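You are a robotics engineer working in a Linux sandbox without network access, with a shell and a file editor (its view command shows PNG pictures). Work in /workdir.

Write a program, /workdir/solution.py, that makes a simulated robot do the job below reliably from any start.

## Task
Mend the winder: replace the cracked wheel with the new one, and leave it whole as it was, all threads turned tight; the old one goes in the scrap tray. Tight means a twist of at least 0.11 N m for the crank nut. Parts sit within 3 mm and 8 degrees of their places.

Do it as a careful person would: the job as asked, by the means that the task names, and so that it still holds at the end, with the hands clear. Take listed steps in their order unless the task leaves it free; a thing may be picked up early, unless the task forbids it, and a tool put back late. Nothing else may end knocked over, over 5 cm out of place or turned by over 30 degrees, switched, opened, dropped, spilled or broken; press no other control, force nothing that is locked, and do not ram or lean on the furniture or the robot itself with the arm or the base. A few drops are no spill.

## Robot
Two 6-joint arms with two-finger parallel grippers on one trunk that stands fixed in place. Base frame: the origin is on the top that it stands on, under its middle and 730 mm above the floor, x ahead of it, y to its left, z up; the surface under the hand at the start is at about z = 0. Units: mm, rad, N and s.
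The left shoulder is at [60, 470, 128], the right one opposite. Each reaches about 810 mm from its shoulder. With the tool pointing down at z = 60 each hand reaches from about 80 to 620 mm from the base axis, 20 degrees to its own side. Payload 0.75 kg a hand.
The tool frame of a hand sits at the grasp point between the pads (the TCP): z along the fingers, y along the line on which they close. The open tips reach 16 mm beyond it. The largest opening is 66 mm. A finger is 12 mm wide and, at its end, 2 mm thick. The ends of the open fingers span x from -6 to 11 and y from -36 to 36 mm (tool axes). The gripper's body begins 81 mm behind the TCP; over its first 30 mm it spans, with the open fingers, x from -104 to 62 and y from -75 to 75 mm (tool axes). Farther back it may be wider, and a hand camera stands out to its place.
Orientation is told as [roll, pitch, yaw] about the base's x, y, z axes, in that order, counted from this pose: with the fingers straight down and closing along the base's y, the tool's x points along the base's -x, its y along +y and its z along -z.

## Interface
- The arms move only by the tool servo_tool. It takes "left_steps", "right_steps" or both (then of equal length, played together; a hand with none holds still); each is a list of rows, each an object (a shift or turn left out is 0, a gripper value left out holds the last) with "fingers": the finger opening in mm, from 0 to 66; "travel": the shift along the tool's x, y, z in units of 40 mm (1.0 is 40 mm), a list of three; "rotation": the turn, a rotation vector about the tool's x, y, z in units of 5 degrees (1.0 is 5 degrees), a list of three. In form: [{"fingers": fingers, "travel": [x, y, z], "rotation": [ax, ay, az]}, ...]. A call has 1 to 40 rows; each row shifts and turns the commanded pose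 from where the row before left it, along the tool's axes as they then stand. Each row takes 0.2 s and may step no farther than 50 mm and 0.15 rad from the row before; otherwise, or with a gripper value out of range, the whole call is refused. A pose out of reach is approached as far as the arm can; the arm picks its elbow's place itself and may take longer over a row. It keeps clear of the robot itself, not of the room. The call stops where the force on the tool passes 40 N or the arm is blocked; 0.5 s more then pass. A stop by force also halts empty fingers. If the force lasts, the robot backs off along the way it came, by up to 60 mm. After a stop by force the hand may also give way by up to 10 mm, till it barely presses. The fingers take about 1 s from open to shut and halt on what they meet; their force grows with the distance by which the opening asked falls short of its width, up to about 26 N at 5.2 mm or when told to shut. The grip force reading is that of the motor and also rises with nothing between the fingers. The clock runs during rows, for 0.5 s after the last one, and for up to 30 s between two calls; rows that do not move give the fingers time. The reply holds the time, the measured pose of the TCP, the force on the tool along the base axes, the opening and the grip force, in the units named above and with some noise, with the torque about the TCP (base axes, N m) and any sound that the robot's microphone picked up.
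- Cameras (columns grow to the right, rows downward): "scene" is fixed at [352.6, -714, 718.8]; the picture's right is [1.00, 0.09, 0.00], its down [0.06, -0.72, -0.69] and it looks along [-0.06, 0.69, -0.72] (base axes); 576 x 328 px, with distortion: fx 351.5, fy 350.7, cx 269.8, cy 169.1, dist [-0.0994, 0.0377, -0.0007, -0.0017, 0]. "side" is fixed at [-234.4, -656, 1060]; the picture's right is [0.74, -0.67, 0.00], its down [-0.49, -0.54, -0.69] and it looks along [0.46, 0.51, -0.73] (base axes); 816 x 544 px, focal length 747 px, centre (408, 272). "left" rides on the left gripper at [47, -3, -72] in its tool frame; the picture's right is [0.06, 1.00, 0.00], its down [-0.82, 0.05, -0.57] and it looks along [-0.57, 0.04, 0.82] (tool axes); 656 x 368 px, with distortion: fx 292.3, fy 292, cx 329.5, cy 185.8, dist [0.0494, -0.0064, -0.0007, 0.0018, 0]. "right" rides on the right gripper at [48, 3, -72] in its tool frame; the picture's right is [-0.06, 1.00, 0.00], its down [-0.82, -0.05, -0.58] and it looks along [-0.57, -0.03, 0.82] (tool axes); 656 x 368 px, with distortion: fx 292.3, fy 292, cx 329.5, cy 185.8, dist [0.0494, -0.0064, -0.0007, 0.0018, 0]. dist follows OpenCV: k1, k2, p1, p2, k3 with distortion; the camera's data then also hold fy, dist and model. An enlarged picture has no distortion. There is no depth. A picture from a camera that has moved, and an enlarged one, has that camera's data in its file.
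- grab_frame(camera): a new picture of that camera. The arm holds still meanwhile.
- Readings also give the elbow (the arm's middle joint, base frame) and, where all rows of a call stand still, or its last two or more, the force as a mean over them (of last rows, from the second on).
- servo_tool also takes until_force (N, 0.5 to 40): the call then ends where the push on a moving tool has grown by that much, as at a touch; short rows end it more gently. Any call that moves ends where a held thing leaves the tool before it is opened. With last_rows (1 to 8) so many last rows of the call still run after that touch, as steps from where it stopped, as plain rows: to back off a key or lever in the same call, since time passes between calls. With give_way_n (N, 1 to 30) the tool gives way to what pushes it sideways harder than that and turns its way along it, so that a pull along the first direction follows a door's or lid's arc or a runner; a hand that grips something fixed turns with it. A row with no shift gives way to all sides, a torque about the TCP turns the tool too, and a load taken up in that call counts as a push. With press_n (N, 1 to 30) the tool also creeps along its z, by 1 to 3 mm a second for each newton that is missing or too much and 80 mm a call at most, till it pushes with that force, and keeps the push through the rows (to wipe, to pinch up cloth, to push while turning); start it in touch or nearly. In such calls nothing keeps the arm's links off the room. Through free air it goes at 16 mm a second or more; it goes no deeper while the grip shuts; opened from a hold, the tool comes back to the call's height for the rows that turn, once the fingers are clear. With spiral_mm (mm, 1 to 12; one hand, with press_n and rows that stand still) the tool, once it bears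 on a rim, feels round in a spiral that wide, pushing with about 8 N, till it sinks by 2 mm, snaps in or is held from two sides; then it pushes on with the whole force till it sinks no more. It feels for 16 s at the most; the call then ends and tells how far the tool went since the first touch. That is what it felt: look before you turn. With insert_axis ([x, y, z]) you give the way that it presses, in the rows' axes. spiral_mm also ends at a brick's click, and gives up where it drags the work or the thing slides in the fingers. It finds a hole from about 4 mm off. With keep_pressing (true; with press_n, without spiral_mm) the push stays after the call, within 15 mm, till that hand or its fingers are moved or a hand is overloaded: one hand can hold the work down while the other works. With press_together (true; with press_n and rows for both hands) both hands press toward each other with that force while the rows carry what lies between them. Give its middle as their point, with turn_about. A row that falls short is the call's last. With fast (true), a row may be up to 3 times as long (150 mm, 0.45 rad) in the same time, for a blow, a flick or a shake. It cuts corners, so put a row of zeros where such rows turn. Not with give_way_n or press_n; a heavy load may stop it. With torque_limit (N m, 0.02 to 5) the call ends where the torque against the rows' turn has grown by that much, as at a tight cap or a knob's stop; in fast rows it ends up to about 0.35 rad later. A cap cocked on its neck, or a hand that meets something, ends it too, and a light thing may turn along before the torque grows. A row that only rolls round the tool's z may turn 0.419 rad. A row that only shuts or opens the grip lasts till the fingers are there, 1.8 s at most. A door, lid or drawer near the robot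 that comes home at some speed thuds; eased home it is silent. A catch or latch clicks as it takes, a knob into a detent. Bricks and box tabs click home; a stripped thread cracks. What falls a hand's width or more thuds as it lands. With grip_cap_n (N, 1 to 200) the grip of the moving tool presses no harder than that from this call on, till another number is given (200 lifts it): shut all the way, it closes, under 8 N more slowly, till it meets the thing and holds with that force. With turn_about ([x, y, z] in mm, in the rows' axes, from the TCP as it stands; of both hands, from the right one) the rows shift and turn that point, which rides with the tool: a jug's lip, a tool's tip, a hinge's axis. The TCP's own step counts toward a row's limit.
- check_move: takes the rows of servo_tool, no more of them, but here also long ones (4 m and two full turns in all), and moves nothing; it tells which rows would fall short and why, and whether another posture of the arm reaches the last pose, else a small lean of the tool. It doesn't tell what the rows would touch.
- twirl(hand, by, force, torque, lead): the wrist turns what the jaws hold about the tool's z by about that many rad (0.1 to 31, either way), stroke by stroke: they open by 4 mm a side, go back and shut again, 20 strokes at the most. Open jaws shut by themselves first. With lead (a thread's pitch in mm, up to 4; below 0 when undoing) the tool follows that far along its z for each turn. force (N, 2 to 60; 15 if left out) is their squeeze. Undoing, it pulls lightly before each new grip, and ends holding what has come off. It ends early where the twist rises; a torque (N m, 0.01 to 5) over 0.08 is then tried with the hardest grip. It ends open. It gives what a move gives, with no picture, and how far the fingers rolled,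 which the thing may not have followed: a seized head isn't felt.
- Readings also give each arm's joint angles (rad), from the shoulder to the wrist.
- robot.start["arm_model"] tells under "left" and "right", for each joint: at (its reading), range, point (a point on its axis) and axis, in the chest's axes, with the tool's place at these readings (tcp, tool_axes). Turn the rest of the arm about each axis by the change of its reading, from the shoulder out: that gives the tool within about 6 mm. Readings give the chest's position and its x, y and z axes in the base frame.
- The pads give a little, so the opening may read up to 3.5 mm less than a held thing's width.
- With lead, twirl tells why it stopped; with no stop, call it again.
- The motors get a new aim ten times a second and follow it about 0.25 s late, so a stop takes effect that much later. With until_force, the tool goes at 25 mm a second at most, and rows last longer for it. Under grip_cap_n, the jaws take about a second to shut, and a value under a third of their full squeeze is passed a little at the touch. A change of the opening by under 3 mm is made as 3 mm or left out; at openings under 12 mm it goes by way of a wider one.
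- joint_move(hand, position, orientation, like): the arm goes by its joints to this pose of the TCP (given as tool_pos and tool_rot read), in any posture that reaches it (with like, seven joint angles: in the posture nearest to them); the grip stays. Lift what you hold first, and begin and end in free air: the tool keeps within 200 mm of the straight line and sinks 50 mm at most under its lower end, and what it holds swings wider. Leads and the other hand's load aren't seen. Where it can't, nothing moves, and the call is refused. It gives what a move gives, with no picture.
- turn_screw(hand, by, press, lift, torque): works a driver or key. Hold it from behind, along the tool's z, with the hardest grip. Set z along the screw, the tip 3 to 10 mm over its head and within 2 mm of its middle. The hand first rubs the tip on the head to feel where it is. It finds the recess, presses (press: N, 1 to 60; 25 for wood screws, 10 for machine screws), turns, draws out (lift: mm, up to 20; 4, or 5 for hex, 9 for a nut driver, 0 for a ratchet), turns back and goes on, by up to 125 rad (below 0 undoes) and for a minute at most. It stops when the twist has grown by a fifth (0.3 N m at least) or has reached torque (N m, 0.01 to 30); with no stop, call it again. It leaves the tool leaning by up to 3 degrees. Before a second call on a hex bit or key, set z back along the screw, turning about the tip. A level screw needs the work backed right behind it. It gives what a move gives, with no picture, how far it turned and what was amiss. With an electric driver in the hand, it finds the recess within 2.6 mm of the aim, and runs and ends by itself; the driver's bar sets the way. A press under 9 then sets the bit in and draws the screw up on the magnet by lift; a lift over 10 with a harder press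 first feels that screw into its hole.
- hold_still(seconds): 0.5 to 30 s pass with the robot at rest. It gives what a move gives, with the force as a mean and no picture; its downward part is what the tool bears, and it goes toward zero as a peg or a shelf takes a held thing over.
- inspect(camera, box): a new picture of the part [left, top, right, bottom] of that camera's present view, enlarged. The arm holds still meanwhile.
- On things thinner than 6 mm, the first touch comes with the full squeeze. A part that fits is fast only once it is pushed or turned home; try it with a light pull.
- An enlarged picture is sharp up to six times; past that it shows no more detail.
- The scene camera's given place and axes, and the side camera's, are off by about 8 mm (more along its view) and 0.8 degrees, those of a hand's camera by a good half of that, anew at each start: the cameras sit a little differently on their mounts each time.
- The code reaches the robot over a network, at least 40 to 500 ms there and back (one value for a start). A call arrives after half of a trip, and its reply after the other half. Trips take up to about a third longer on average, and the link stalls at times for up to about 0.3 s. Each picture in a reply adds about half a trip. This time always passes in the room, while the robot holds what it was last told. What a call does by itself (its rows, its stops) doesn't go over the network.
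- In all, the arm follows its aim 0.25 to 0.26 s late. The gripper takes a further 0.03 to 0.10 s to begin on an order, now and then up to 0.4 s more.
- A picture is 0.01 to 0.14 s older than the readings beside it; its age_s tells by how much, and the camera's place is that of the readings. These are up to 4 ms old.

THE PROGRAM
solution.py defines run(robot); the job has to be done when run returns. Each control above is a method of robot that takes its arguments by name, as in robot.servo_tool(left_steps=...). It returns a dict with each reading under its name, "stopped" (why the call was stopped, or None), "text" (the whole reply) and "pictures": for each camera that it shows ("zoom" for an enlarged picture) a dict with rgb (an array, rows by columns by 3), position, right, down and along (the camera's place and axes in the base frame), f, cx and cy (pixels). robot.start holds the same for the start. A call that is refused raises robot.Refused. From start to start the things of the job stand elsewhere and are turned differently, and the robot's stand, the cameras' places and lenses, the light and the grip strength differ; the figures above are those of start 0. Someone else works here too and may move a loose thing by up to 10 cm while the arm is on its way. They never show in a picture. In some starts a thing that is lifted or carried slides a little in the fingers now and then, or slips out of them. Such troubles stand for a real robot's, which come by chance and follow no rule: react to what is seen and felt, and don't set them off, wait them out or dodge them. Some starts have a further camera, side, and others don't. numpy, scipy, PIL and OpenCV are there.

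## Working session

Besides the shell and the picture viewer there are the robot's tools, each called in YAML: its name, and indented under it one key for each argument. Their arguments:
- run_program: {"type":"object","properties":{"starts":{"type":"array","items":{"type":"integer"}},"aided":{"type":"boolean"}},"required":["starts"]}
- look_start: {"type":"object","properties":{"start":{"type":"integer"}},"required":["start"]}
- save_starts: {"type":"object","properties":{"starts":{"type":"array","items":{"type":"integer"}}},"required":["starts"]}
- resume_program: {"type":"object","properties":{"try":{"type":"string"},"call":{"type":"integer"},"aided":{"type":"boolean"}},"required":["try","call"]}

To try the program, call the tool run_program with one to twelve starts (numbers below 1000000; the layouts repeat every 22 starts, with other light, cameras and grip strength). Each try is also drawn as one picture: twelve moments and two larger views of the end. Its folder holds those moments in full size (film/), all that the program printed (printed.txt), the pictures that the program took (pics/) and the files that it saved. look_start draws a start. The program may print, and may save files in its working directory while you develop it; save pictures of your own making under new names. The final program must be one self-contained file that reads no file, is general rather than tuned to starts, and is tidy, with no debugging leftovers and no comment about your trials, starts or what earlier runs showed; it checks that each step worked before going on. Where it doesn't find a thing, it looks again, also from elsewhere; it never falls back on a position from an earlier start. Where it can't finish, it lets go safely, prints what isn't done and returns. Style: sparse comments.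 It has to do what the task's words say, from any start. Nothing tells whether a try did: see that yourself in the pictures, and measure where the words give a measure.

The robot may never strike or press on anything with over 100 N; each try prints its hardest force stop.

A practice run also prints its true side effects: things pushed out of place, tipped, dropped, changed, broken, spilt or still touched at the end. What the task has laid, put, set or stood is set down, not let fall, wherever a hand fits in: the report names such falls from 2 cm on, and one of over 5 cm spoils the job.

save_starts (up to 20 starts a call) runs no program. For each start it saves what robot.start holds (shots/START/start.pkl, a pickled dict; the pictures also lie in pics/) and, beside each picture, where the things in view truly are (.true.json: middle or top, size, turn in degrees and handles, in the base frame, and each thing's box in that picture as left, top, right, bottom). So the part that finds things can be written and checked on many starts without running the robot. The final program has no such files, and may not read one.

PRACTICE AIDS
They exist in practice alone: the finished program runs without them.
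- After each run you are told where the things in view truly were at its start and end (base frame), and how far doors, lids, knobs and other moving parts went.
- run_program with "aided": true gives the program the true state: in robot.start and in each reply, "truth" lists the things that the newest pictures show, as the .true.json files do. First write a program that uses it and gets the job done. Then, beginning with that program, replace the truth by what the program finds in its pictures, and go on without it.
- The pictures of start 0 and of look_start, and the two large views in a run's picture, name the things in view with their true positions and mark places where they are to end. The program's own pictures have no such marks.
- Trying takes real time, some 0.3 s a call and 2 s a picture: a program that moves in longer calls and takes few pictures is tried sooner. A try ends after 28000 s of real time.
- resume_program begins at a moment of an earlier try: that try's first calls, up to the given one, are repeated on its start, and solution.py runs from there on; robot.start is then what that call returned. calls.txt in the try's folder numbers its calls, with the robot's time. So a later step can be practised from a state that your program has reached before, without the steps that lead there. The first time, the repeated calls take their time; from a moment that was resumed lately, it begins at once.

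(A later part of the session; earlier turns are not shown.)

```bash
cd /workdir && cat src/c_vision.py src/d_arm.py
```

```text
# ---------------------------------------------------------------- vision

def tone(rgb):
    level = np.log(rgb + 8)
    return np.stack([level[..., 0] - level[..., 1], level[..., 2] - level[..., 1], level.mean(-1)], -1)


class View:
    def __init__(self, picture):
        self.rgb = cv2.GaussianBlur(picture["rgb"].astype(np.float32), (0, 0), 0.7)
        self.size = np.array(self.rgb.shape[1::-1])
        axes = np.array([picture["right"], picture["down"], picture["along"]]).T
        self.told = pose(picture["position"], Rotation.from_matrix(axes).as_matrix())
        self.focal = np.array([picture["f"], picture.get("fy", picture["f"])])
        self.centre = np.array([picture["cx"], picture["cy"]]) - 0.5
        self.dist = np.array(picture.get("dist", np.zeros(5)), float)
        self.clear = np.ones(self.rgb.shape[:2], np.float32)
        self.tones = tone(cv2.GaussianBlur(self.rgb, (0, 0), 0.8))
        self.tones[..., 2] -= np.percentile(self.tones[..., 2], 92)

    def project(self, points):
        n = points[..., :2] / np.maximum(points[..., 2:], 1e-3)
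        if self.dist.any():
            k1, k2, p1, p2 = self.dist[:4]
            x, y = n[..., 0], n[..., 1]
            r = np.minimum(x * x + y * y, 3)
            gain = 1 + k1 * r + k2 * r * r
            n = np.stack([x * gain + 2 * p1 * x * y + p2 * (r + 2 * x * x),
                          y * gain + p1 * (r + 2 * y * y) + 2 * p2 * x * y], -1)
        return n * self.focal + self.centre

    def rays(self, pixels):
        rays = np.c_[(pixels - self.centre) / self.focal, np.ones(len(pixels))]
        for _ in range(5 if self.dist.any() else 0):
            rays[:, :2] += (pixels - self.project(rays)) / self.focal
        return rays

    def hide(self, corners):
        points = np.vstack([np.linspace(a, b, 8) for a, b in zip(corners, np.roll(corners, -1, 0))])
        cover = np.zeros(self.clear.shape, np.uint8)
        cv2.fillPoly(cover, [np.clip(self.project(points), -9999, 9999).round().astype(np.int32)], 1)
        self.clear *= 1 - cv2.dilate(cover, np.ones((11, 11)))

    def hide_fingers(self, mount, gap):
        for sign in (1, -1):
            self.hide(apply(inv(mount), (FINGER_OUTLINE + [0, gap / 2, 0]) * [1, sign, 1]))

    def from_above(self, at, half_size, step):
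        """The tones on the x-y plane of `at` (camera frame), and where that plane is seen."""
        line = np.arange(-round(half_size / step), round(half_size / step) + 1) * step
        points = apply(at, np.stack([*np.meshgrid(line, line), np.zeros((len(line),) * 2)], -1))
        pixels = np.clip(self.project(points), -99, 9999)
        return sample(self.tones, pixels), sample(self.clear, pixels) * (points[..., 2] > 10), line


def sample(image, pixels):
    pixels = pixels.astype(np.float32)
    return cv2.remap(image, pixels[..., 0], pixels[..., 1], cv2.INTER_LINEAR)


def likeness(tones, colour):
    """How well the hue matches, from 0 to 1."""
    hue = np.array(PALETTE[colour][:2], np.float32)
    size = np.linalg.norm(hue)
    if size < 0.1:
        return np.exp(-np.square(tones[..., :2] / 0.16).sum(-1) / 2)
    along = tones[..., :2] @ hue / size
    across = tones[..., 0] * hue[1] / size - tones[..., 1] * hue[0] / size
    return np.clip(along / size * 3 - 1, 0, 1) * np.exp(-np.square(across / (0.06 + 0.16 * size)) / 2)


def cast(scene, rays):
    """Depth and colour of what each ray meets; a scene is a list of (model, pose in the camera)."""
    depth, colour = np.full(len(rays), np.inf), np.full(len(rays), COLOUR["table"])
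    for model, T in scene:
        for at, half, is_round, paint in model.solids:
            M = inv(T @ at)
            eye, d = M[:3, 3], rays @ M[:3, :3].T
            d[np.abs(d) < 1e-9] = 1e-9
            a, b = (-half - eye) / d, (half - eye) / d
            enter, leave = np.minimum(a, b).max(1), np.maximum(a, b).min(1)
            if is_round:
                A, B = np.square(d[:, :2]).sum(1), d[:, :2] @ eye[:2]
                root = np.sqrt(np.maximum(B * B - A * (eye[:2] @ eye[:2] - half[0] ** 2), 0))
                enter, leave = np.maximum(enter, (-B - root) / A), np.minimum(leave, (root - B) / A)
            hit = (enter < leave) & (enter > 0) & (enter < depth)
            depth[hit], colour[hit] = enter[hit], paint
    return depth, colour


def surface(scene, points):
    """The height of what lies uppermost at each (x, y); here the scene's poses are in the base frame."""
    far = 1e6
    to_eye = inv(pose((0, 0, far), DOWN))
    rays = apply(to_eye, np.c_[points, np.zeros(len(points))]) / far
    return np.maximum(far - cast([(model, to_eye @ T) for model, T in scene], rays)[0], 0)


class Relief:
    """A map of the heights round a place, with thin things left out."""

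    def __init__(self, scene, centre):
        line = np.arange(-250, 251, 2.5)
        self.corner = centre + line[0]
        heights = surface(scene, centre + grid(line, line)).reshape(len(line), -1).astype(np.float32)
        self.heights = cv2.erode(heights, np.ones((3, 3)))

    def under(self, points):
        cell = np.clip((points[..., :2] - self.corner) / 2.5 + 0.5, 0, len(self.heights) - 1).astype(int)
        return self.heights[cell[..., 1], cell[..., 0]]

    def lay(self, points, places):
        """Poses that just touch the ground, given (x, y, yaw, tip about x, tip about y) of the points' middle."""
        poses = np.tile(EYE, (len(places), 1, 1))
        poses[:, :3, :3] = Rotation.from_euler("zxy", places[:, 2:]).as_matrix()
        poses[:, :2, 3] = places[:, :2] - poses[:, :2, :3] @ points.mean(0)
        points = points @ poses[:, :3, :3].transpose(0, 2, 1) + poses[:, None, :3, 3]
        poses[:, 2, 3] = (self.under(points) - points[..., 2]).max(1)
        return poses


def visible_edges(view, model, T, others):
    rows = model.edges(inv(T)[:3, 3])
    points, outward = apply(T, rows[:, :3]), rows[:, 3:6] @ T[:3, :3].T
    pixels = view.project(points)
    tangent = unit(view.project(points + 0.1 * rows[:, 6:9] @ T[:3, :3].T) - pixels)
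    normal = tangent[:, ::-1] * [1, -1]
    normal *= np.sign(((view.project(points + 0.1 * outward) - pixels) * normal).sum(1))[:, None]
    keep = (points[:, 2] > 20) & (pixels > 5).all(1) & (pixels < view.size - 6).all(1)
    upward = np.cross(rows[:, 3:6], rows[:, 6:9]) @ T[:3, :3].T
    keep &= (rows[:, 11] * (outward * points).sum(1) * (upward * points).sum(1) >= 0) & (rows[:, 12] > 0)
    pixels = np.clip(pixels, 0, view.size)
    keep &= sample(view.clear, pixels[None])[0] > 0.5
    scene = [(model, T), *others]
    probe = max(3, 1.0 * view.focal[0] / np.median(points[:, 2]))
    inner_depth, _ = cast(scene, view.rays(pixels - probe * normal))
    outer_depth, behind = cast(scene, view.rays(pixels + probe * normal))
    keep &= np.minimum(inner_depth, outer_depth) > points[:, 2] * (1 - 4 * probe / view.focal[0]) - 3
    step = TONES[np.where(rows[:, 10] < 0, behind, rows[:, 10]).astype(int)] - TONES[rows[:, 9].astype(int)]
    contrast = step * [1, 1, 0.12]
    strength = (contrast * step).sum(1)
    shiny = rows[:, 9] == rows[:, 10]
    keep &= shiny | (strength > 0.015)
    return rows[keep], pixels[keep], normal[keep], contrast[keep] / (strength[keep, None] + 1e-9)


def seek_edges(view, pixels, normal, contrast, reach):
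    """How far along each normal the expected step in tone (any step, if none is given) lies."""
    offsets = np.arange(-reach - 3, reach + 3.01, 0.5)
    line = pixels[:, None] + offsets[None, :, None] * normal[:, None]
    sideways = (normal[:, ::-1] * [1, -1])[:, None]
    profile = sum(sample(view.rgb, line + k * sideways) for k in (-1.2, 0, 1.2)) / 3
    tones = tone(profile)
    step = (tones[:, 9:-3] + tones[:, 10:-2] - tones[:, 2:-10] - tones[:, 3:-9]) / 2
    rise = np.where(contrast.any(1, keepdims=True), (step * contrast[:, None]).sum(-1),
                    np.linalg.norm(step * [2.5, 2.5, 2], axis=-1))
    offsets = offsets[6:-6]
    peak = np.zeros(rise.shape, bool)
    peak[:, 1:-1] = (rise[:, 1:-1] >= rise[:, :-2]) & (rise[:, 1:-1] >= rise[:, 2:])
    score = peak * np.minimum(rise, 1) * (1 - 0.5 * (offsets / reach) ** 2)
    i, j = np.arange(len(pixels)), score.argmax(1)
    ramp = profile[i[:, None], j[:, None] + np.arange(13)]
    first = ramp[:, :2].mean(1, keepdims=True)
    change = ramp[:, -2:].mean(1, keepdims=True) - first
    part = np.clip(((ramp - first) * change).sum(-1) / (np.square(change).sum(-1) + 1e-6), 0, 1)
    return offsets[j] + np.clip((0.5 - part).sum(1) / 2, -1.5, 1.5), (score[i, j] > 0) & (rise[i, j] > 0.25)


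@dataclass
class Fit:
    pose: np.ndarray
    cov: np.ndarray
    count: int = 0
    share: float = 0.0


def fit_edges(view, model, expected, cov, others=(), start=None, reach=5):
    """The model's pose in the camera that best suits both its edges and what was expected."""
    T = expected if start is None else start
    reach = max(reach * view.focal[0] / np.linalg.norm(T[:3, 3]), 8)
    prior = np.linalg.inv(cov)
    nudges = [(twist(axis * h), h) for axis, h in zip(np.eye(6), [1e-2] * 3 + [1e-4] * 3)]
    for span in [r for r in (40, 28, 20, 12, 8, 5) if r <= reach] + [3.5, 3]:
        rows, pixels, normal, contrast = visible_edges(view, model, T, others)
        if len(rows) < 12:
            return Fit(expected, cov)
        offset, found = seek_edges(view, pixels, normal, contrast, span)
        goal = pixels + offset[:, None] * normal

        def misses(at):
            return ((goal - view.project(apply(at, rows[:, :3]))) * normal).sum(1)

        for i in range(4):
            miss = misses(T)
            slope = np.stack([(miss - misses(T @ nudge)) / h for nudge, h in nudges], 1)
            scale = max(span / (2 + i), 0.8)
            weight = found * rows[:, 12] / (1 + (miss / scale) ** 2) ** 2 / (1.5 * scale) ** 2
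            information = slope.T @ (slope * weight[:, None]) + prior
            T = T @ twist(np.linalg.solve(information, slope.T @ (weight * miss) - prior @ between(expected, T)))
    good = found & (np.abs(miss) < 1.3 + view.focal[0] / 1500)
    return Fit(T, np.linalg.inv(information), int(good.sum()), float(np.average(good, weights=rows[:, 12])))


def best_fit(view, model, expected, cov, others, reach, starts=()):
    """Fit from the expected pose; unless that is plainly right, from other starts as well."""
    fits = []
    for start in [*starts, expected] + [expected @ flat(*xy) for xy in ring(0.8 * reach, 5)[0]]:
        fits.append(fit_edges(view, model, expected, cov, others, start, reach))
        if fits[-1].share > 0.85:
            break
    return max(fits, key=lambda fit: fit.count * fit.share)


def match_patterns(views, patterns, centre, half_size, yaws, step=2.5, count=3):
    """The best places (x, y, yaw) for flat patterns of tone, seen in (view, camera pose) pairs."""
    scores = 0
    for view, camera in views:
        for height, size, feature, shape in patterns:
            tones, seen, line = view.from_above(inv(camera) @ flat(*centre, height), half_size + size, step)
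            image = (feature(tones) * seen).astype(np.float32)
            n = round(size / step)
            x, y = np.meshgrid(*[np.arange(-n, n + 1) * step] * 2)
            layers = []
            for yaw in yaws:
                kernel = shape(x * np.cos(yaw) + y * np.sin(yaw), y * np.cos(yaw) - x * np.sin(yaw)).astype(np.float32)
                kernel /= np.where(kernel < 0, max(-kernel[kernel < 0].sum(), 1), kernel[kernel > 0].sum())
                layers.append(cv2.filter2D(image, -1, kernel))
            middle, m = len(line) // 2, int(half_size / step)
            scores = scores + np.array(layers)[:, middle - m:middle + m + 1, middle - m:middle + m + 1]
    line = np.arange(-m, m + 1) * step
    places = []
    for _ in range(count):
        k, i, j = np.unravel_index(scores.argmax(), scores.shape)
        places.append((scores[k, i, j], centre[0] + line[j], centre[1] + line[i], yaws[k]))
        scores[:, max(i - 8, 0):i + 9, max(j - 8, 0):j + 9] = -9
    return places


def colour_gains(view, scene):
    """For each pixel and colour: how much better that colour explains it than what is known to stand there."""
    pixels = grid(*[np.arange(1, n, 3) for n in view.size])
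    known = cast(scene, view.rays(pixels))[1].astype(np.uint8).reshape(len(np.unique(pixels[:, 1])), -1)
    known = cv2.resize(known, tuple(view.size), interpolation=cv2.INTER_NEAREST)
    like = [likeness(view.tones, colour) for colour in PALETTE]
    explained = np.max([cv2.dilate(np.uint8(known == i), np.ones((5, 5))) * each for i, each in enumerate(like)], 0)
    return [((each - np.maximum(explained, 0.35)) * view.clear).astype(np.float32) for each in like]


def colour_score(view, gains, skin, poses):
    """How much of the picture a part with this skin would explain in each of the poses (camera frame)."""
    points, normals, colours = skin
    R = poses[:, :3, :3].transpose(0, 2, 1)
    seen = points @ R + poses[:, None, :3, 3]
    area = np.maximum(-(normals @ R * unit(seen)).sum(-1), 0) / np.square(seen).sum(-1)
    pixels = np.clip(view.project(seen), -9, 9999)
    return sum((area[:, colours == c] * sample(gains[c], pixels[:, colours == c])).sum(1)
               for c in np.unique(colours)) / len(points) * 4


def search(score, centre, span, step):
    """The numbers within the span that score best, found by an ever narrower random search."""
    random = np.random.default_rng(0)
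    crowd = centre + random.uniform(-1, 1, (3000, len(span))) * span
    for scale in np.geomspace(1, 0.12, 10):
        best = crowd[np.argsort(-score(crowd))[:40]]
        crowd = np.vstack([best, np.repeat(best, 10, 0) + random.normal(size=(400, len(span))) * step * scale])
    return best[:1]


def disc(inner, outer, gap=3):
    return lambda x, y: 1.0 * (np.hypot(x, y) < inner) - (abs(np.hypot(x, y) - (inner + gap + outer) / 2)
                                                         < (outer - inner - gap) / 2)


def slab(half_width, y0, y1, border):
    def shape(x, y):
        beyond = np.maximum(abs(x) - half_width, np.maximum(y0 - y, y - y1))
        return 1.0 * (beyond < 0) - ((beyond > 3) & (beyond < border))
    return shape


def rim(inner, outer):
    return lambda x, y: 1.0 * (abs(np.hypot(x, y) - (inner + outer) / 2) < (outer - inner) / 2) - (
        abs(np.hypot(x, y) - inner + 8) < 5)


def hue_of(*colours):
    return lambda tones: np.max([likeness(tones, colour) for colour in colours], 0)


def blueness(tones):
    return likeness(tones, "blue") - np.maximum(hue_of("board", "plate")(tones), brightness(tones)) / 2


def off_board(tones):
    return -likeness(tones, "board")


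def darkness(tones):
    return np.clip(-tones[..., 2], 0, 1.5)


def brightness(tones):
    return likeness(tones, "white") * np.clip(1 + tones[..., 2], 0, 1)


def zoom_box(lens, points, margin=14):
    pixels = lens.project(points)
    low, high = pixels.min(0) - margin, pixels.max(0) + margin
    half = np.maximum((high - low) / 2, [90, 50])
< truncated lines 311-345 >
...tile(np.sqrt(np.polyfit(radii, level.T, 2, full=True)[1] / len(radii)), 70))
    say('roughness', np.round(roughness, 3) * 1e3, eye)  # dev
    return (min(roughness) > 0.021) == (eye[2] > 0)


# ---------------------------------------------------------------- arms

JOINTS = [0, 1, 3, 4, 5, 6]
TOOL_LENGTH = 200
CLOSE_REACH, EASY_REACH, FULL_REACH = 210, 560, 606
TRUNK_SLOPE = 0.27
LEAST_STEP = 0.0012
# Calibration of an arm: joint offsets, sag of the joints, shift of the base, pose of the camera's mount.
CALIBRATION_SPREAD = np.r_[[0.015] * 3, [0.04] * 3, [0.008] * 6, [3.0] * 3, [0.3] * 3, [0.007] * 3]


def tool_pose(position, yaw, lean=(0, 0)):
    """The tool pointing down; `lean` is how far its back end tips toward x and y."""
    return pose(position, turn([-lean[1], lean[0], 0]) @ turn([0, 0, yaw]) @ DOWN)


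def on_grid(T):
    """The robot keeps its commanded place to a tenth of a millimetre."""
    return pose(T[:3, 3].round(1), T[:3, :3])


class Arm:
    def __init__(self, robot, name):
        self.robot, self.name = robot, name
        start = robot.start
        model = start["arm_model"][name]
        chest = pose(start["chest position"], np.array(start["chest axes"]).T)
        self.home = np.array(model["at"])[JOINTS]
        self.limits = np.array(model["range"])[JOINTS]
        self.pivots = apply(chest, np.array(model["point"])[JOINTS])
        self.axes = unit(np.array(model["axis"])[JOINTS] @ chest[:3, :3].T)
        self.home_tool = chest @ pose(model["tcp"], Rotation.from_matrix(np.array(model["tool_axes"]).T).as_matrix())
        self.shoulder = self.pivots[1]
        self.side = np.sign(self.shoulder[1])
        self.calibration = np.zeros(len(CALIBRATION_SPREAD))
        # A joint trails its command by an offset, plus or minus its play.
        self.lag = np.array([[0, -0.016, -0.013, 0, 0, 0], [0.005, 0.0125, 0.0055, 0.0045, 0.005, 0.006]]).T
        self.lag_cov = np.tile(np.diag([0.004, 0.0015]) ** 2, (6, 1, 1))
        self.held, self.grip, self.held_width = None, EYE, 0
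        self.read(start)
        self.lens = View(start["pictures"][name])
        self.mount = inv(self.told) @ self.lens.told
        self.lose_command()

    def chain(self, q):
        """The tool's pose as the robot would read it, and its Jacobian."""
        T, axes, pivots = EYE, [], []
        for axis, pivot, angle in zip(self.axes, self.pivots, q - self.home):
            axes.append(T[:3, :3] @ axis)
            pivots.append(apply(T, pivot))
            R = turn(axis * angle)
            T = T @ pose(pivot - R @ pivot, R)
        T = T @ self.home_tool
        return T, np.vstack([np.cross(axes, T[:3, 3] - np.array(pivots)).T, np.array(axes).T])

    def tool(self, q=None, calibration=None):
        """The tool's true pose."""
        q = self.q if q is None else q
        c = self.calibration if calibration is None else calibration
        return pose(c[12:15]) @ self.chain(q + c[:6] + c[6:12] * self.chain(q)[1][2] / 300)[0]

    def camera_mount(self, calibration=None):
        return twist((self.calibration if calibration is None else calibration)[15:]) @ self.mount

    def camera(self, calibration=None):
        return self.tool(calibration=calibration) @ self.camera_mount(calibration)

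    def solve(self, goal, q, forward):
        scale = np.r_[1, 1, 1, 200, 200, 200]
        for _ in range(40):
            T = forward(q)
            error = np.r_[goal[:3, 3] - T[:3, 3], axis_angle(goal[:3, :3] @ T[:3, :3].T)] * scale
            if np.abs(error).max() < 0.02:
                break
            slope = self.chain(q)[1] * scale[:, None]
            step = np.linalg.solve(slope.T @ slope + 4 * np.eye(6), slope.T @ error)
            q = np.clip(q + step * min(1, 0.3 / np.abs(step).max()), *self.limits.T)
        return q, np.abs(error).max()

    def read(self, reply):
        self.reply = reply
        told = pose(reply[self.name + "_tool_pos"],
                    Rotation.from_euler("xyz", reply[self.name + "_tool_rot"]).as_matrix() @ DOWN)
        self.told = told
        self.q = self.solve(told, np.array(reply[self.name + "_joint angles"])[JOINTS], lambda q: self.chain(q)[0])[0]
        self.gap = reply[self.name + "_finger_gap"]

    def at_ease(self):
        """The command that just holds the arm where it is."""
        return self.chain(self.q + self.lag[:, 0])[0]

    def lose_command(self):
        """After a call that was cut short, the commanded pose can only be guessed."""
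        self.command = self.at_ease()
        self.lag_cov[:, 0, 0] += self.lag[:, 1] ** 2
        self.in_step = False

    def regain_command(self):
        if self.in_step:
            return
        self.command = on_grid(self.at_ease())
        angles = Rotation.from_matrix(self.command[:3, :3] @ DOWN).as_euler("xyz")
        self.read(self.robot.joint_move(hand=self.name, position=self.command[:3, 3].tolist(),
                                        orientation=angles.tolist(), like=self.reply[self.name + "_joint angles"]))
        self.lag[:, 0] = [0, -0.016, -0.013, 0, 0, 0]
        self.lag_cov[:, 0, 0] = 0.004 ** 2
        self.in_step = True

    def servo(self, rows):
        reply = self.robot.servo_tool(**{self.name + "_steps": rows})
        self.read(reply)
        cut_short = bool(reply["stopped"]) or "out of reach" in reply["text"]
        if cut_short:
            self.lose_command()
        if self.held and not self.holds():
            raise Trouble(f"the {self.held.name} slipped out of the fingers")
        if cut_short:
            raise Trouble(f"the {self.name} arm was stopped: {reply['stopped'] or 'out of reach'}")

    def holds(self):
        return bool(self.held) and self.gap > self.held_width - 8 and "left the tool" not in str(self.reply["stopped"])

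    def push(self):
        """How hard the hand is being pushed up."""
        return self.reply[self.name + "_force"][2]

    def twist_felt(self):
        """The torque against a clockwise roll, the wrist's friction included."""
        return -np.dot(self.reply[self.name + "_torque"], self.told[:3, 2])

    def row(self, step):
        self.command = on_grid(self.command @ twist(step))
        return {"travel": (step[:3] / 40).tolist(), "rotation": (np.degrees(step[3:]) / 5).tolist()}

    def rows_to(self, target):
        origin, change = self.command, between(self.command, target)
        count = int(max(np.linalg.norm(change[:3]) / 48, np.linalg.norm(change[3:]) / 0.145)) + 1
        return [self.row(between(self.command, on_grid(origin @ twist(change * (i + 1) / count))))
                for i in range(count)]

    def follow(self, path, learn=True, urge=0):
        """Take the joints along the path, leading each one by its lag."""
        rows, mark, way = [], self.q.copy(), np.zeros(6)
        for q in path:
            moved = np.abs(q - mark) > LEAST_STEP
            way[moved], mark[moved] = np.sign(q - mark)[moved], q[moved]
            rows += self.rows_to(self.chain(q + self.lag[:, 0] + way * (self.lag[:, 1] + urge))[0])
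        rows.append({})
        before = self.q
        for i in range(0, len(rows), 40):
            self.servo(rows[i:i + 40])
        self.lag_cov[:, 0, 0] += 0.0007 ** 2 + (0.004 * np.linalg.norm((self.q - before)[:3])) ** 2
        for j in np.nonzero(learn * (way * (self.q - before) > 0.002))[0]:
            h = np.array([1, way[j]])
            gain = self.lag_cov[j] @ h / (h @ self.lag_cov[j] @ h + 0.003 ** 2)
            self.lag[j] += gain * np.clip((path[-1] - self.q + way * urge)[j], -0.015, 0.015)
            self.lag_cov[j] -= np.outer(gain, h @ self.lag_cov[j])

    def unpack(self, T):
        """Position, yaw and lean, with the yaw in the range that this wrist covers."""
        back = -T[:3, 2]
        lean = unit(back[:2]) * np.arccos(np.clip(back[2], -1, 1))
        yaw = heading(pose(R=turn([lean[1], -lean[0], 0]) @ T[:3, :3] @ DOWN))
        middle = self.bearing(T)
        return np.r_[T[:3, 3], middle + wrap(yaw - middle), lean]

    def bearing(self, T):
        """The tool's yaw at this place when the wrist is not rolled."""
        return np.arctan2(*(T[1::-1, 3] - self.shoulder[1::-1]))

    def way(self, start, goal, pace):
        here, there = self.unpack(start), self.unpack(goal)
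        change = there - here
        count = int(max(np.linalg.norm(change[:3]) / pace, np.linalg.norm(change[3:]) / 0.11)) + 1
        return [tool_pose(p[:3], p[3], p[4:]) for p in np.linspace(here, there, count + 1)[1:]]

    def path(self, goals, pace):
        q, path = self.q, []
        for start, goal in zip([self.tool(), *goals], goals):
            for T in self.way(start, goal, pace):
                q, error = self.solve(T, q, self.tool)
                if error > 3:
                    raise Trouble(f"the {self.name} hand cannot reach {T[:3, 3].round()}")
                path.append(q)
        return path

    def glide(self, *goals, pace=20, learn=True):
        self.regain_command()
        self.follow(self.path(goals, pace), learn)

    def trim(self, error, point):
        """The joint steps that undo a small error; the sticky shoulder stays if the wrist can make up for it."""
        slope = self.chain(self.q)[1]
        slope[:3] += np.cross(slope[3:].T, self.tool()[:3, :3] @ point).T
        scale = np.r_[1, 1, 1, 20, 20, 20]
        step = np.linalg.lstsq(slope * scale[:, None] * [1, 0, 1, 1, 1, 1], error * scale, rcond=1e-9)[0]
        return step if np.linalg.norm((error - slope @ step)[3:]) < 0.018 else np.linalg.solve(slope, error)

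    def settle(self, goal, across=0.8, upright=1.5, point=(0, 0, 12)):
        """Move until a point of the tool is within these distances of where the goal puts it."""
        self.regain_command()
        stuck = np.zeros(6)
        for tries_left in range(8, -1, -1):
            here, before = self.tool(), self.q
            error = np.r_[apply(goal, point) - apply(here, point), axis_angle(goal[:3, :3] @ here[:3, :3].T)]
            aligned = np.linalg.norm(error[3:]) < 0.03
            slack = 0 if tries_left else 3
            if aligned and np.hypot(*error[:2]) < across + slack and abs(error[2]) < upright + slack:
                say('settled in', 8 - tries_left, error[:3].round(1), (error[3:] * 1e3).round())  # dev
                return
            if error[2] < -3 and self.push() > 10 and tries_left < 8:
                raise Trouble(f"the {self.name} hand meets something")
            if not aligned or np.linalg.norm(error[:3]) > 7:
                self.glide(goal, pace=8)
                continue
            step = self.trim(error, point)
            stuck *= stuck * step > 0
            self.follow([before + step], urge=0.003 * np.abs(stuck))
            stuck = (stuck + np.sign(step)) * (np.abs(step) > LEAST_STEP) * (np.abs(self.q - before) < 0.0015)
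        raise Trouble(f"the {self.name} hand does not get to its place")

    def eased(self, T):
        """The pose, moved off the trunk and leaned toward the shoulder as far as is needed to reach it."""
        T = flat(x=self.crowding(T)) @ T
        point = self.unpack(T)
        toward = unit(self.shoulder[:2] - point[:2])
        while self.stretch(T) > EASY_REACH + 15 and np.linalg.norm(point[4:]) < 0.9:
            point[4:] += 0.02 * toward
            T = tool_pose(point[:3], point[3], point[4:])
        return T

    def stretch(self, T):
        return np.linalg.norm(apply(T, [0, 0, -TOOL_LENGTH]) - self.shoulder)

    def crowding(self, T):
        """How far the wrist lies behind the line that keeps the arm off the trunk."""
        x, y, _ = apply(T, [0, 0, -TOOL_LENGTH]) - self.shoulder
        return max(-TRUNK_SLOPE * y * self.side - x, 0)

    def wrist(self, T):
        """The wrist's roll in this pose, and the sine of its downward bend."""
        x, y, z = unit(apply(T, [0, 0, -TOOL_LENGTH]) - self.shoulder)
        forearm = turn([0, 0, np.arctan2(y, x)]) @ turn([0, np.arccos(min(self.stretch(T) / FULL_REACH, 1))
                                                         - np.arcsin(z), 0])
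        hinge = np.cross(forearm[:, 0], T[:3, 2])
        rough = self.unpack(T)[3] - self.bearing(T)
        return rough + wrap(np.arctan2(-hinge @ T[:3, 0], hinge @ T[:3, 1]) - rough), hinge @ forearm[:, 1]

    def strain(self, T):
        """Zero where the arm takes this pose with ease."""
        roll, bend = self.wrist(T)
        return (max(self.stretch(T) - EASY_REACH, CLOSE_REACH - self.stretch(T), 0) + 2 * self.crowding(T)
                + 200 * max(abs(roll) - 2.85, 0) + 300 * max(0.35 - bend, 0))

    def fingers(self, opening):
        """The lead on the joints is taken back first, or the arm would creep on."""
        self.servo(self.rows_to(self.at_ease()) + [{"fingers": float(opening)}, {}])

    def rolled(self):
        """How far the wrist is turned from its middle, anticlockwise as seen from above."""
        return self.q[5] * np.sign(-self.axes[5] @ self.home_tool[:3, 2])

    def roll(self, angle, rise=0.0, opening=None):
        self.regain_command()
        count = int(abs(angle) / 0.41) + 1
        rises = np.diff(np.linspace(0, rise, count + 1).round(1))
        rows = [self.row(-np.array([0, 0, up, 0, 0, angle / count])) for up in rises]
        self.servo(([{"fingers": opening}] if opening else []) + rows + [{}])

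    def picture(self, box=None):
        if box is None:
            reply = self.robot.grab_frame(camera=self.name)
        else:
            reply = self.robot.inspect(camera=self.name, box=[int(v) for v in box])
        if self.name + "_tool_pos" in reply:
            self.read(reply)
        view = View(reply["pictures"][self.name if box is None else "zoom"])
        view.hide_fingers(self.camera_mount(), self.gap)
        return view

    def close_up(self, points):
        return self.picture(zoom_box(self.lens, apply(inv(self.camera()), points)))

    def fit_fingers(self):
        view = self.picture((120, 50, 540, 286))
        view.clear[:] = 1
        expected = inv(view.told) @ self.told
        fits = [fit_edges(view, finger_model(self.gap), expected, spread(6, 6, 0.003, 0.003),
                          start=expected @ flat(x, y), reach=6) for x in (-8, 0, 8) for y in (-6, 0, 6)]
        report('mount', max(fits, key=lambda fit: fit.count))  # dev
        return max(fits, key=lambda fit: fit.count)

    def find_mount(self):
        """Measure where the camera sits on the hand by the outline of the fingers, against a light ground if need be."""
        fits = [self.fit_fingers()]
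        for shift in ((-15, 50 * self.side, 0), (-15, -90 * self.side, 0)):
            if fits[-1].share < 0.75:
                self.glide(self.eased(flat(*shift) @ self.tool()))
                fits.append(self.fit_fingers())
        best = max(fits, key=lambda fit: fit.count)
        if best.share < 0.5:
            raise Trouble(f"the {self.name} camera does not make out its fingers")
        self.mount = inv(best.pose)
```

```bash
cd /workdir && sed -n 305,349p src/c_vision.py; cat src/e_world.py
```

```text
def zoom_box(lens, points, margin=14):
    pixels = lens.project(points)
    low, high = pixels.min(0) - margin, pixels.max(0) + margin
    half = np.maximum((high - low) / 2, [90, 50])
    half = np.minimum(np.maximum(half, half[::-1] * [1.2, 0.56]), lens.size / 2)
    middle = np.clip((low + high) / 2, half, lens.size - half)
    return np.r_[middle - half, middle + half].round()


def boss_yaw(view, wheel):
    """How far the square boss is turned in the wheel's frame (camera pose), and how clear that is."""
    step = 0.15
    tones, seen, line = view.from_above(wheel @ flat(z=37.7), 14, step)
    image = cv2.GaussianBlur(tones[..., 2], (0, 0), 1.2)
    gx, gy = cv2.Scharr(image, -1, 1, 0) * seen, cv2.Scharr(image, -1, 0, 1) * seen
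    yaws = np.radians(np.arange(0, 360))
    out = np.c_[np.cos(yaws), np.sin(yaws)]
    sides = []
    for half in np.arange(8, 10.1, 0.25):
        points = half * out[:, None] + np.linspace(-7, 7, 29)[None, :, None] * (out[:, ::-1] * [-1, 1])[:, None]
        pixels = (points - line[0]) / step
        sides.append(np.abs(np.median(sample(gx, pixels) * out[:, :1] + sample(gy, pixels) * out[:, 1:], 1)))
    score = np.sqrt(np.max(sides, 0)).reshape(4, 90).sum(0)
    score = score + np.roll(score, 1) + np.roll(score, -1)
    return wrap(yaws[score.argmax()], np.pi / 2), score.max() / (np.median(score) + 1e-9)


def is_reversed(view, nut):
    """Whether the nut (camera pose) shows a collar where its top should be, or a smooth face for its underside."""
    eye = unit(inv(nut)[:3, 3] - [0, 0, 7])
    radii, roughness = np.arange(5.6, 11, 0.1), []
    spokes = ring(1, 90)[0][:, None] * radii[:, None]
    for z in (11, 14) if eye[2] > 0 else (0, 3):
        pixels = view.project(apply(nut, np.dstack([spokes, np.full(spokes.shape[:2], z)])))
        clear = sample(view.clear, pixels).min(1) > 0.5
        if abs(eye[2]) < 0.4 or clear.mean() < 0.5:
            return False
        level = cv2.blur(np.log(sample(view.rgb, pixels)[clear, :, :2] + 8).mean(-1), (1, 5))
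        roughness.append(np.percentile(np.sqrt(np.polyfit(radii, level.T, 2, full=True)[1] / len(radii)), 70))
    say('roughness', np.round(roughness, 3) * 1e3, eye)  # dev
    return (min(roughness) > 0.021) == (eye[2] > 0)


# ---------------------------------------------------------------- what is known

ANY_TURN = np.radians(np.arange(-180, 180, 15))
LEANS = np.array([-0.45, -0.3, -0.15, 0, 0.15, 0.3, 0.45])
RIGHTING_LEAN = 0.9


class Thing:
    """`patterns`, turned by `yaws`, find it in a wide view."""

    def __init__(self, name, model, patterns=(), yaws=(0.0,)):
        self.name, self.model, self.patterns, self.yaws = name, model, patterns, yaws
        self.pose = None

    def corners(self):
        return apply(self.pose, self.model.corners())


class Stance:
    """A way for a part to lie. It is gripped over `width`, with its point `pinch` at the tool's point `bite`."""

    def __init__(self, model, width, pinch, bite=(2, 0, 16), frame=EYE):
        self.model, self.width, self.pinch, self.bite, self.frame = model, width, pinch, np.array(bite), frame
        self.skin = model.skin()
        at, _, is_round, _ = model.solids[0]
        self.is_round = is_round and tilt(at) < 0.1
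        points = grid(*[np.arange(-80, 81, 5.0)] * 2)
        self.sole = np.c_[points, np.zeros(len(points))][surface([(model, EYE)], points) > 0]


def toppled(model, width, pinch, yaw, tip, height):
    """The stance of a part that is turned by `yaw` and then tipped toward +y, with `pinch` over the origin."""
    frame = pose((0, 0, height), turn([-tip, 0, 0]) @ turn([0, 0, yaw])) @ inv(pose(pinch))
    return Stance(model.moved(frame), width, (0, 0, height), (4.5, 0, 12.5), frame)


class Part(Thing):
    """A thing that is carried about; its first stance is the upright one."""

    def __init__(self, name, seat, stances, patterns=()):
        super().__init__(name, None, patterns)
        self.seat, self.stances = seat, stances
        self.span = 15 + np.ptp(stances[0].sole) / 2
        self.lie(0)

    def lie(self, index):
        self.toppled, self.stance = index, self.stances[index]
        self.model, self.width, self.sole = self.stance.model, self.stance.width, self.stance.sole

    def hold(self, yaw, lean=0.0):
        """The tool's pose in the part's frame; it leans about the line on which the fingers close."""
        return flat(*self.stance.pinch, yaw) @ pose(R=DOWN @ turn([0, lean, 0])) @ pose(-self.stance.bite)

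    def holds(self, leans=LEANS):
        yaws = ANY_TURN if self.stance.is_round else [QUARTER, -QUARTER]
        return [self.hold(*each) for each in grid(yaws, leans)]

    def righting_holds(self):
        """The hand leans far toward the toppled part's top, and so has room to turn it back by a quarter."""
        return [self.hold(yaw - QUARTER, -RIGHTING_LEAN) for yaw in (ANY_TURN if self.stance.is_round else [0])]

    def tip_back(self, hold):
        """Take the next stance; gives its frame in that of the last one."""
        upright = hold @ inv(self.hold(-QUARTER, -RIGHTING_LEAN)) @ self.stance.frame
        self.lie(1 if self.stance.is_round else 0)
        return upright @ inv(self.stance.frame)


def make_nut():
    return Part("nut", THREAD_END, [Stance(nut_model(), 26, (0, 0, 3.5), (0, 0, 16)),
                                    toppled(nut_model(True, True), 26, (0, 0, 7.5), 0, QUARTER, 12.8),
                                    toppled(nut_model(False, True), 26, (0, 0, 7.5), 0, np.pi, 6.5)])


def make_crank():
    ways = (QUARTER, 1.76, 11.1), (-QUARTER, 1.76, 11.1), (0, 1.62, 9.2)
    return Part("crank", CRANK_SEAT, [Stance(crank_model(), 32, (0, 8, 2))]
                + [toppled(crank_model(), 17, (0, HANDLE, 34), *way) for way in ways])


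def make_wheel(name, colour, patterns):
    return Part(name, WHEEL_SEAT, [Stance(wheel_model(colour), 40, (0, 0, 15.5))], patterns)


class World:
    """A Kalman filter over the poses of the things and the calibration of the arms."""

    def __init__(self, arms, things):
        self.arms, self.things = arms, things
        sizes = [len(CALIBRATION_SPREAD)] * len(arms) + [6] * len(things)
        self.slot = {item: slice(end - size, end) for item, size, end in zip(arms + things, sizes, np.cumsum(sizes))}
        self.cov = np.zeros((sum(sizes), sum(sizes)))
        self.last_posture = {arm: arm.q for arm in arms}
        for arm in arms:
            self.loosen(arm, np.diag(CALIBRATION_SPREAD ** 2))

    def loosen(self, item, cov):
        slot = self.slot[item]
        self.cov[slot, slot][:len(cov), :len(cov)] += cov

    def put(self, thing, T, cov):
        thing.pose = T
        self.cov[self.slot[thing], :] = self.cov[:, self.slot[thing]] = 0
        self.loosen(thing, cov)

    def placed(self, without=None):
        return [(thing.model, thing.pose) for thing in self.things if thing.pose is not None and thing is not without]

    def scene(self, arm, without=None):
        to_camera = inv(arm.camera())
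        held = [] if arm.held in (None, without) else [(arm.held.model, arm.tool() @ arm.grip)]
        return [(model, to_camera @ T) for model, T in self.placed(without) + held]

    def room(self, points, without=None):
        return np.min([model.distance(apply(inv(T), points)) for model, T in self.placed(without)], 0)

    def resting(self, thing, x, y, yaw):
        """The pose in which a part would lie here: on the lowest plane over what is under it."""
        points = apply(flat(x, y, 0, yaw), thing.sole)[:, :2]
        middle = points.mean(0)
        a, b, c = linprog([0, 0, 1], -np.c_[points - middle, np.ones(len(points))],
                          -surface(self.placed(thing), points), bounds=[(-0.6, 0.6)] * 2 + [(0, None)]).x
        return pose((x, y, c + np.dot([a, b], [x, y] - middle)), turn(np.arctan([b, -a, 0])) @ turn([0, 0, yaw]))

    def expect(self, arm, thing):
        """The thing's pose in the camera, and how that changes with the filter's state."""
        moved = np.linalg.norm(arm.q - self.last_posture[arm])
        self.last_posture[arm] = arm.q
        self.loosen(arm, np.eye(6) * (0.003 * min(moved, 0.7)) ** 2)
        expected = inv(arm.camera()) @ thing.pose
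        slope = np.zeros((6, len(self.cov)))
        slope[:, self.slot[thing]] = np.eye(6)
        for i, nudge in enumerate(np.diag(CALIBRATION_SPREAD * 1e-3)):
            nudged = inv(arm.camera(arm.calibration + nudge)) @ thing.pose
            slope[:, self.slot[arm].start + i] = between(expected, nudged) / nudge[i]
        return expected, slope, slope @ self.cov @ slope.T + spread(0.1, 0.1, 0.0005, 0.0005)

    def correct(self, arm, thing, fit):
        for last in (False, True):
            expected, slope, cov = self.expect(arm, thing)
            gain = self.cov @ slope.T @ np.linalg.inv(cov)
            change = gain @ between(expected, fit.pose)
            for each in self.arms:
                each.calibration = each.calibration + change[self.slot[each]]
            for each in self.things:
                if each.pose is not None:
                    each.pose = each.pose @ twist(change[self.slot[each]])
            if last:
                self.cov -= gain @ (cov - fit.cov) @ gain.T

    def observe(self, arm, view, thing, reach=5, least=0.55, places=(), fewest=20):
        """Fit the thing in the picture, and learn from a good fit."""
        expected, _, cov = self.expect(arm, thing)
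        starts = [inv(arm.camera()) @ place for place in places]
        fit = best_fit(view, thing.model, expected, cov, self.scene(arm, thing), reach, starts)
        report(thing.name, fit)  # dev
        if fit.share < least or fit.count < fewest:
            return False
        self.correct(arm, thing, fit)
        say('   ', thing.name, p6(thing.pose), '| tool', p6(arm.tool()))  # dev
        return True

    def observe_held(self, arm, view, cov, reach, least=0.55):
        expected = inv(arm.camera_mount()) @ arm.grip
        fit = best_fit(view, arm.held.model, expected, cov, self.scene(arm, arm.held), reach)
        report('held ' + arm.held.name, fit)  # dev
        if fit.share < least or fit.count < 20:
            return False
        arm.grip = arm.camera_mount() @ fit.pose
        say('    grip', p6(inv(arm.grip)))  # dev
        return True
```

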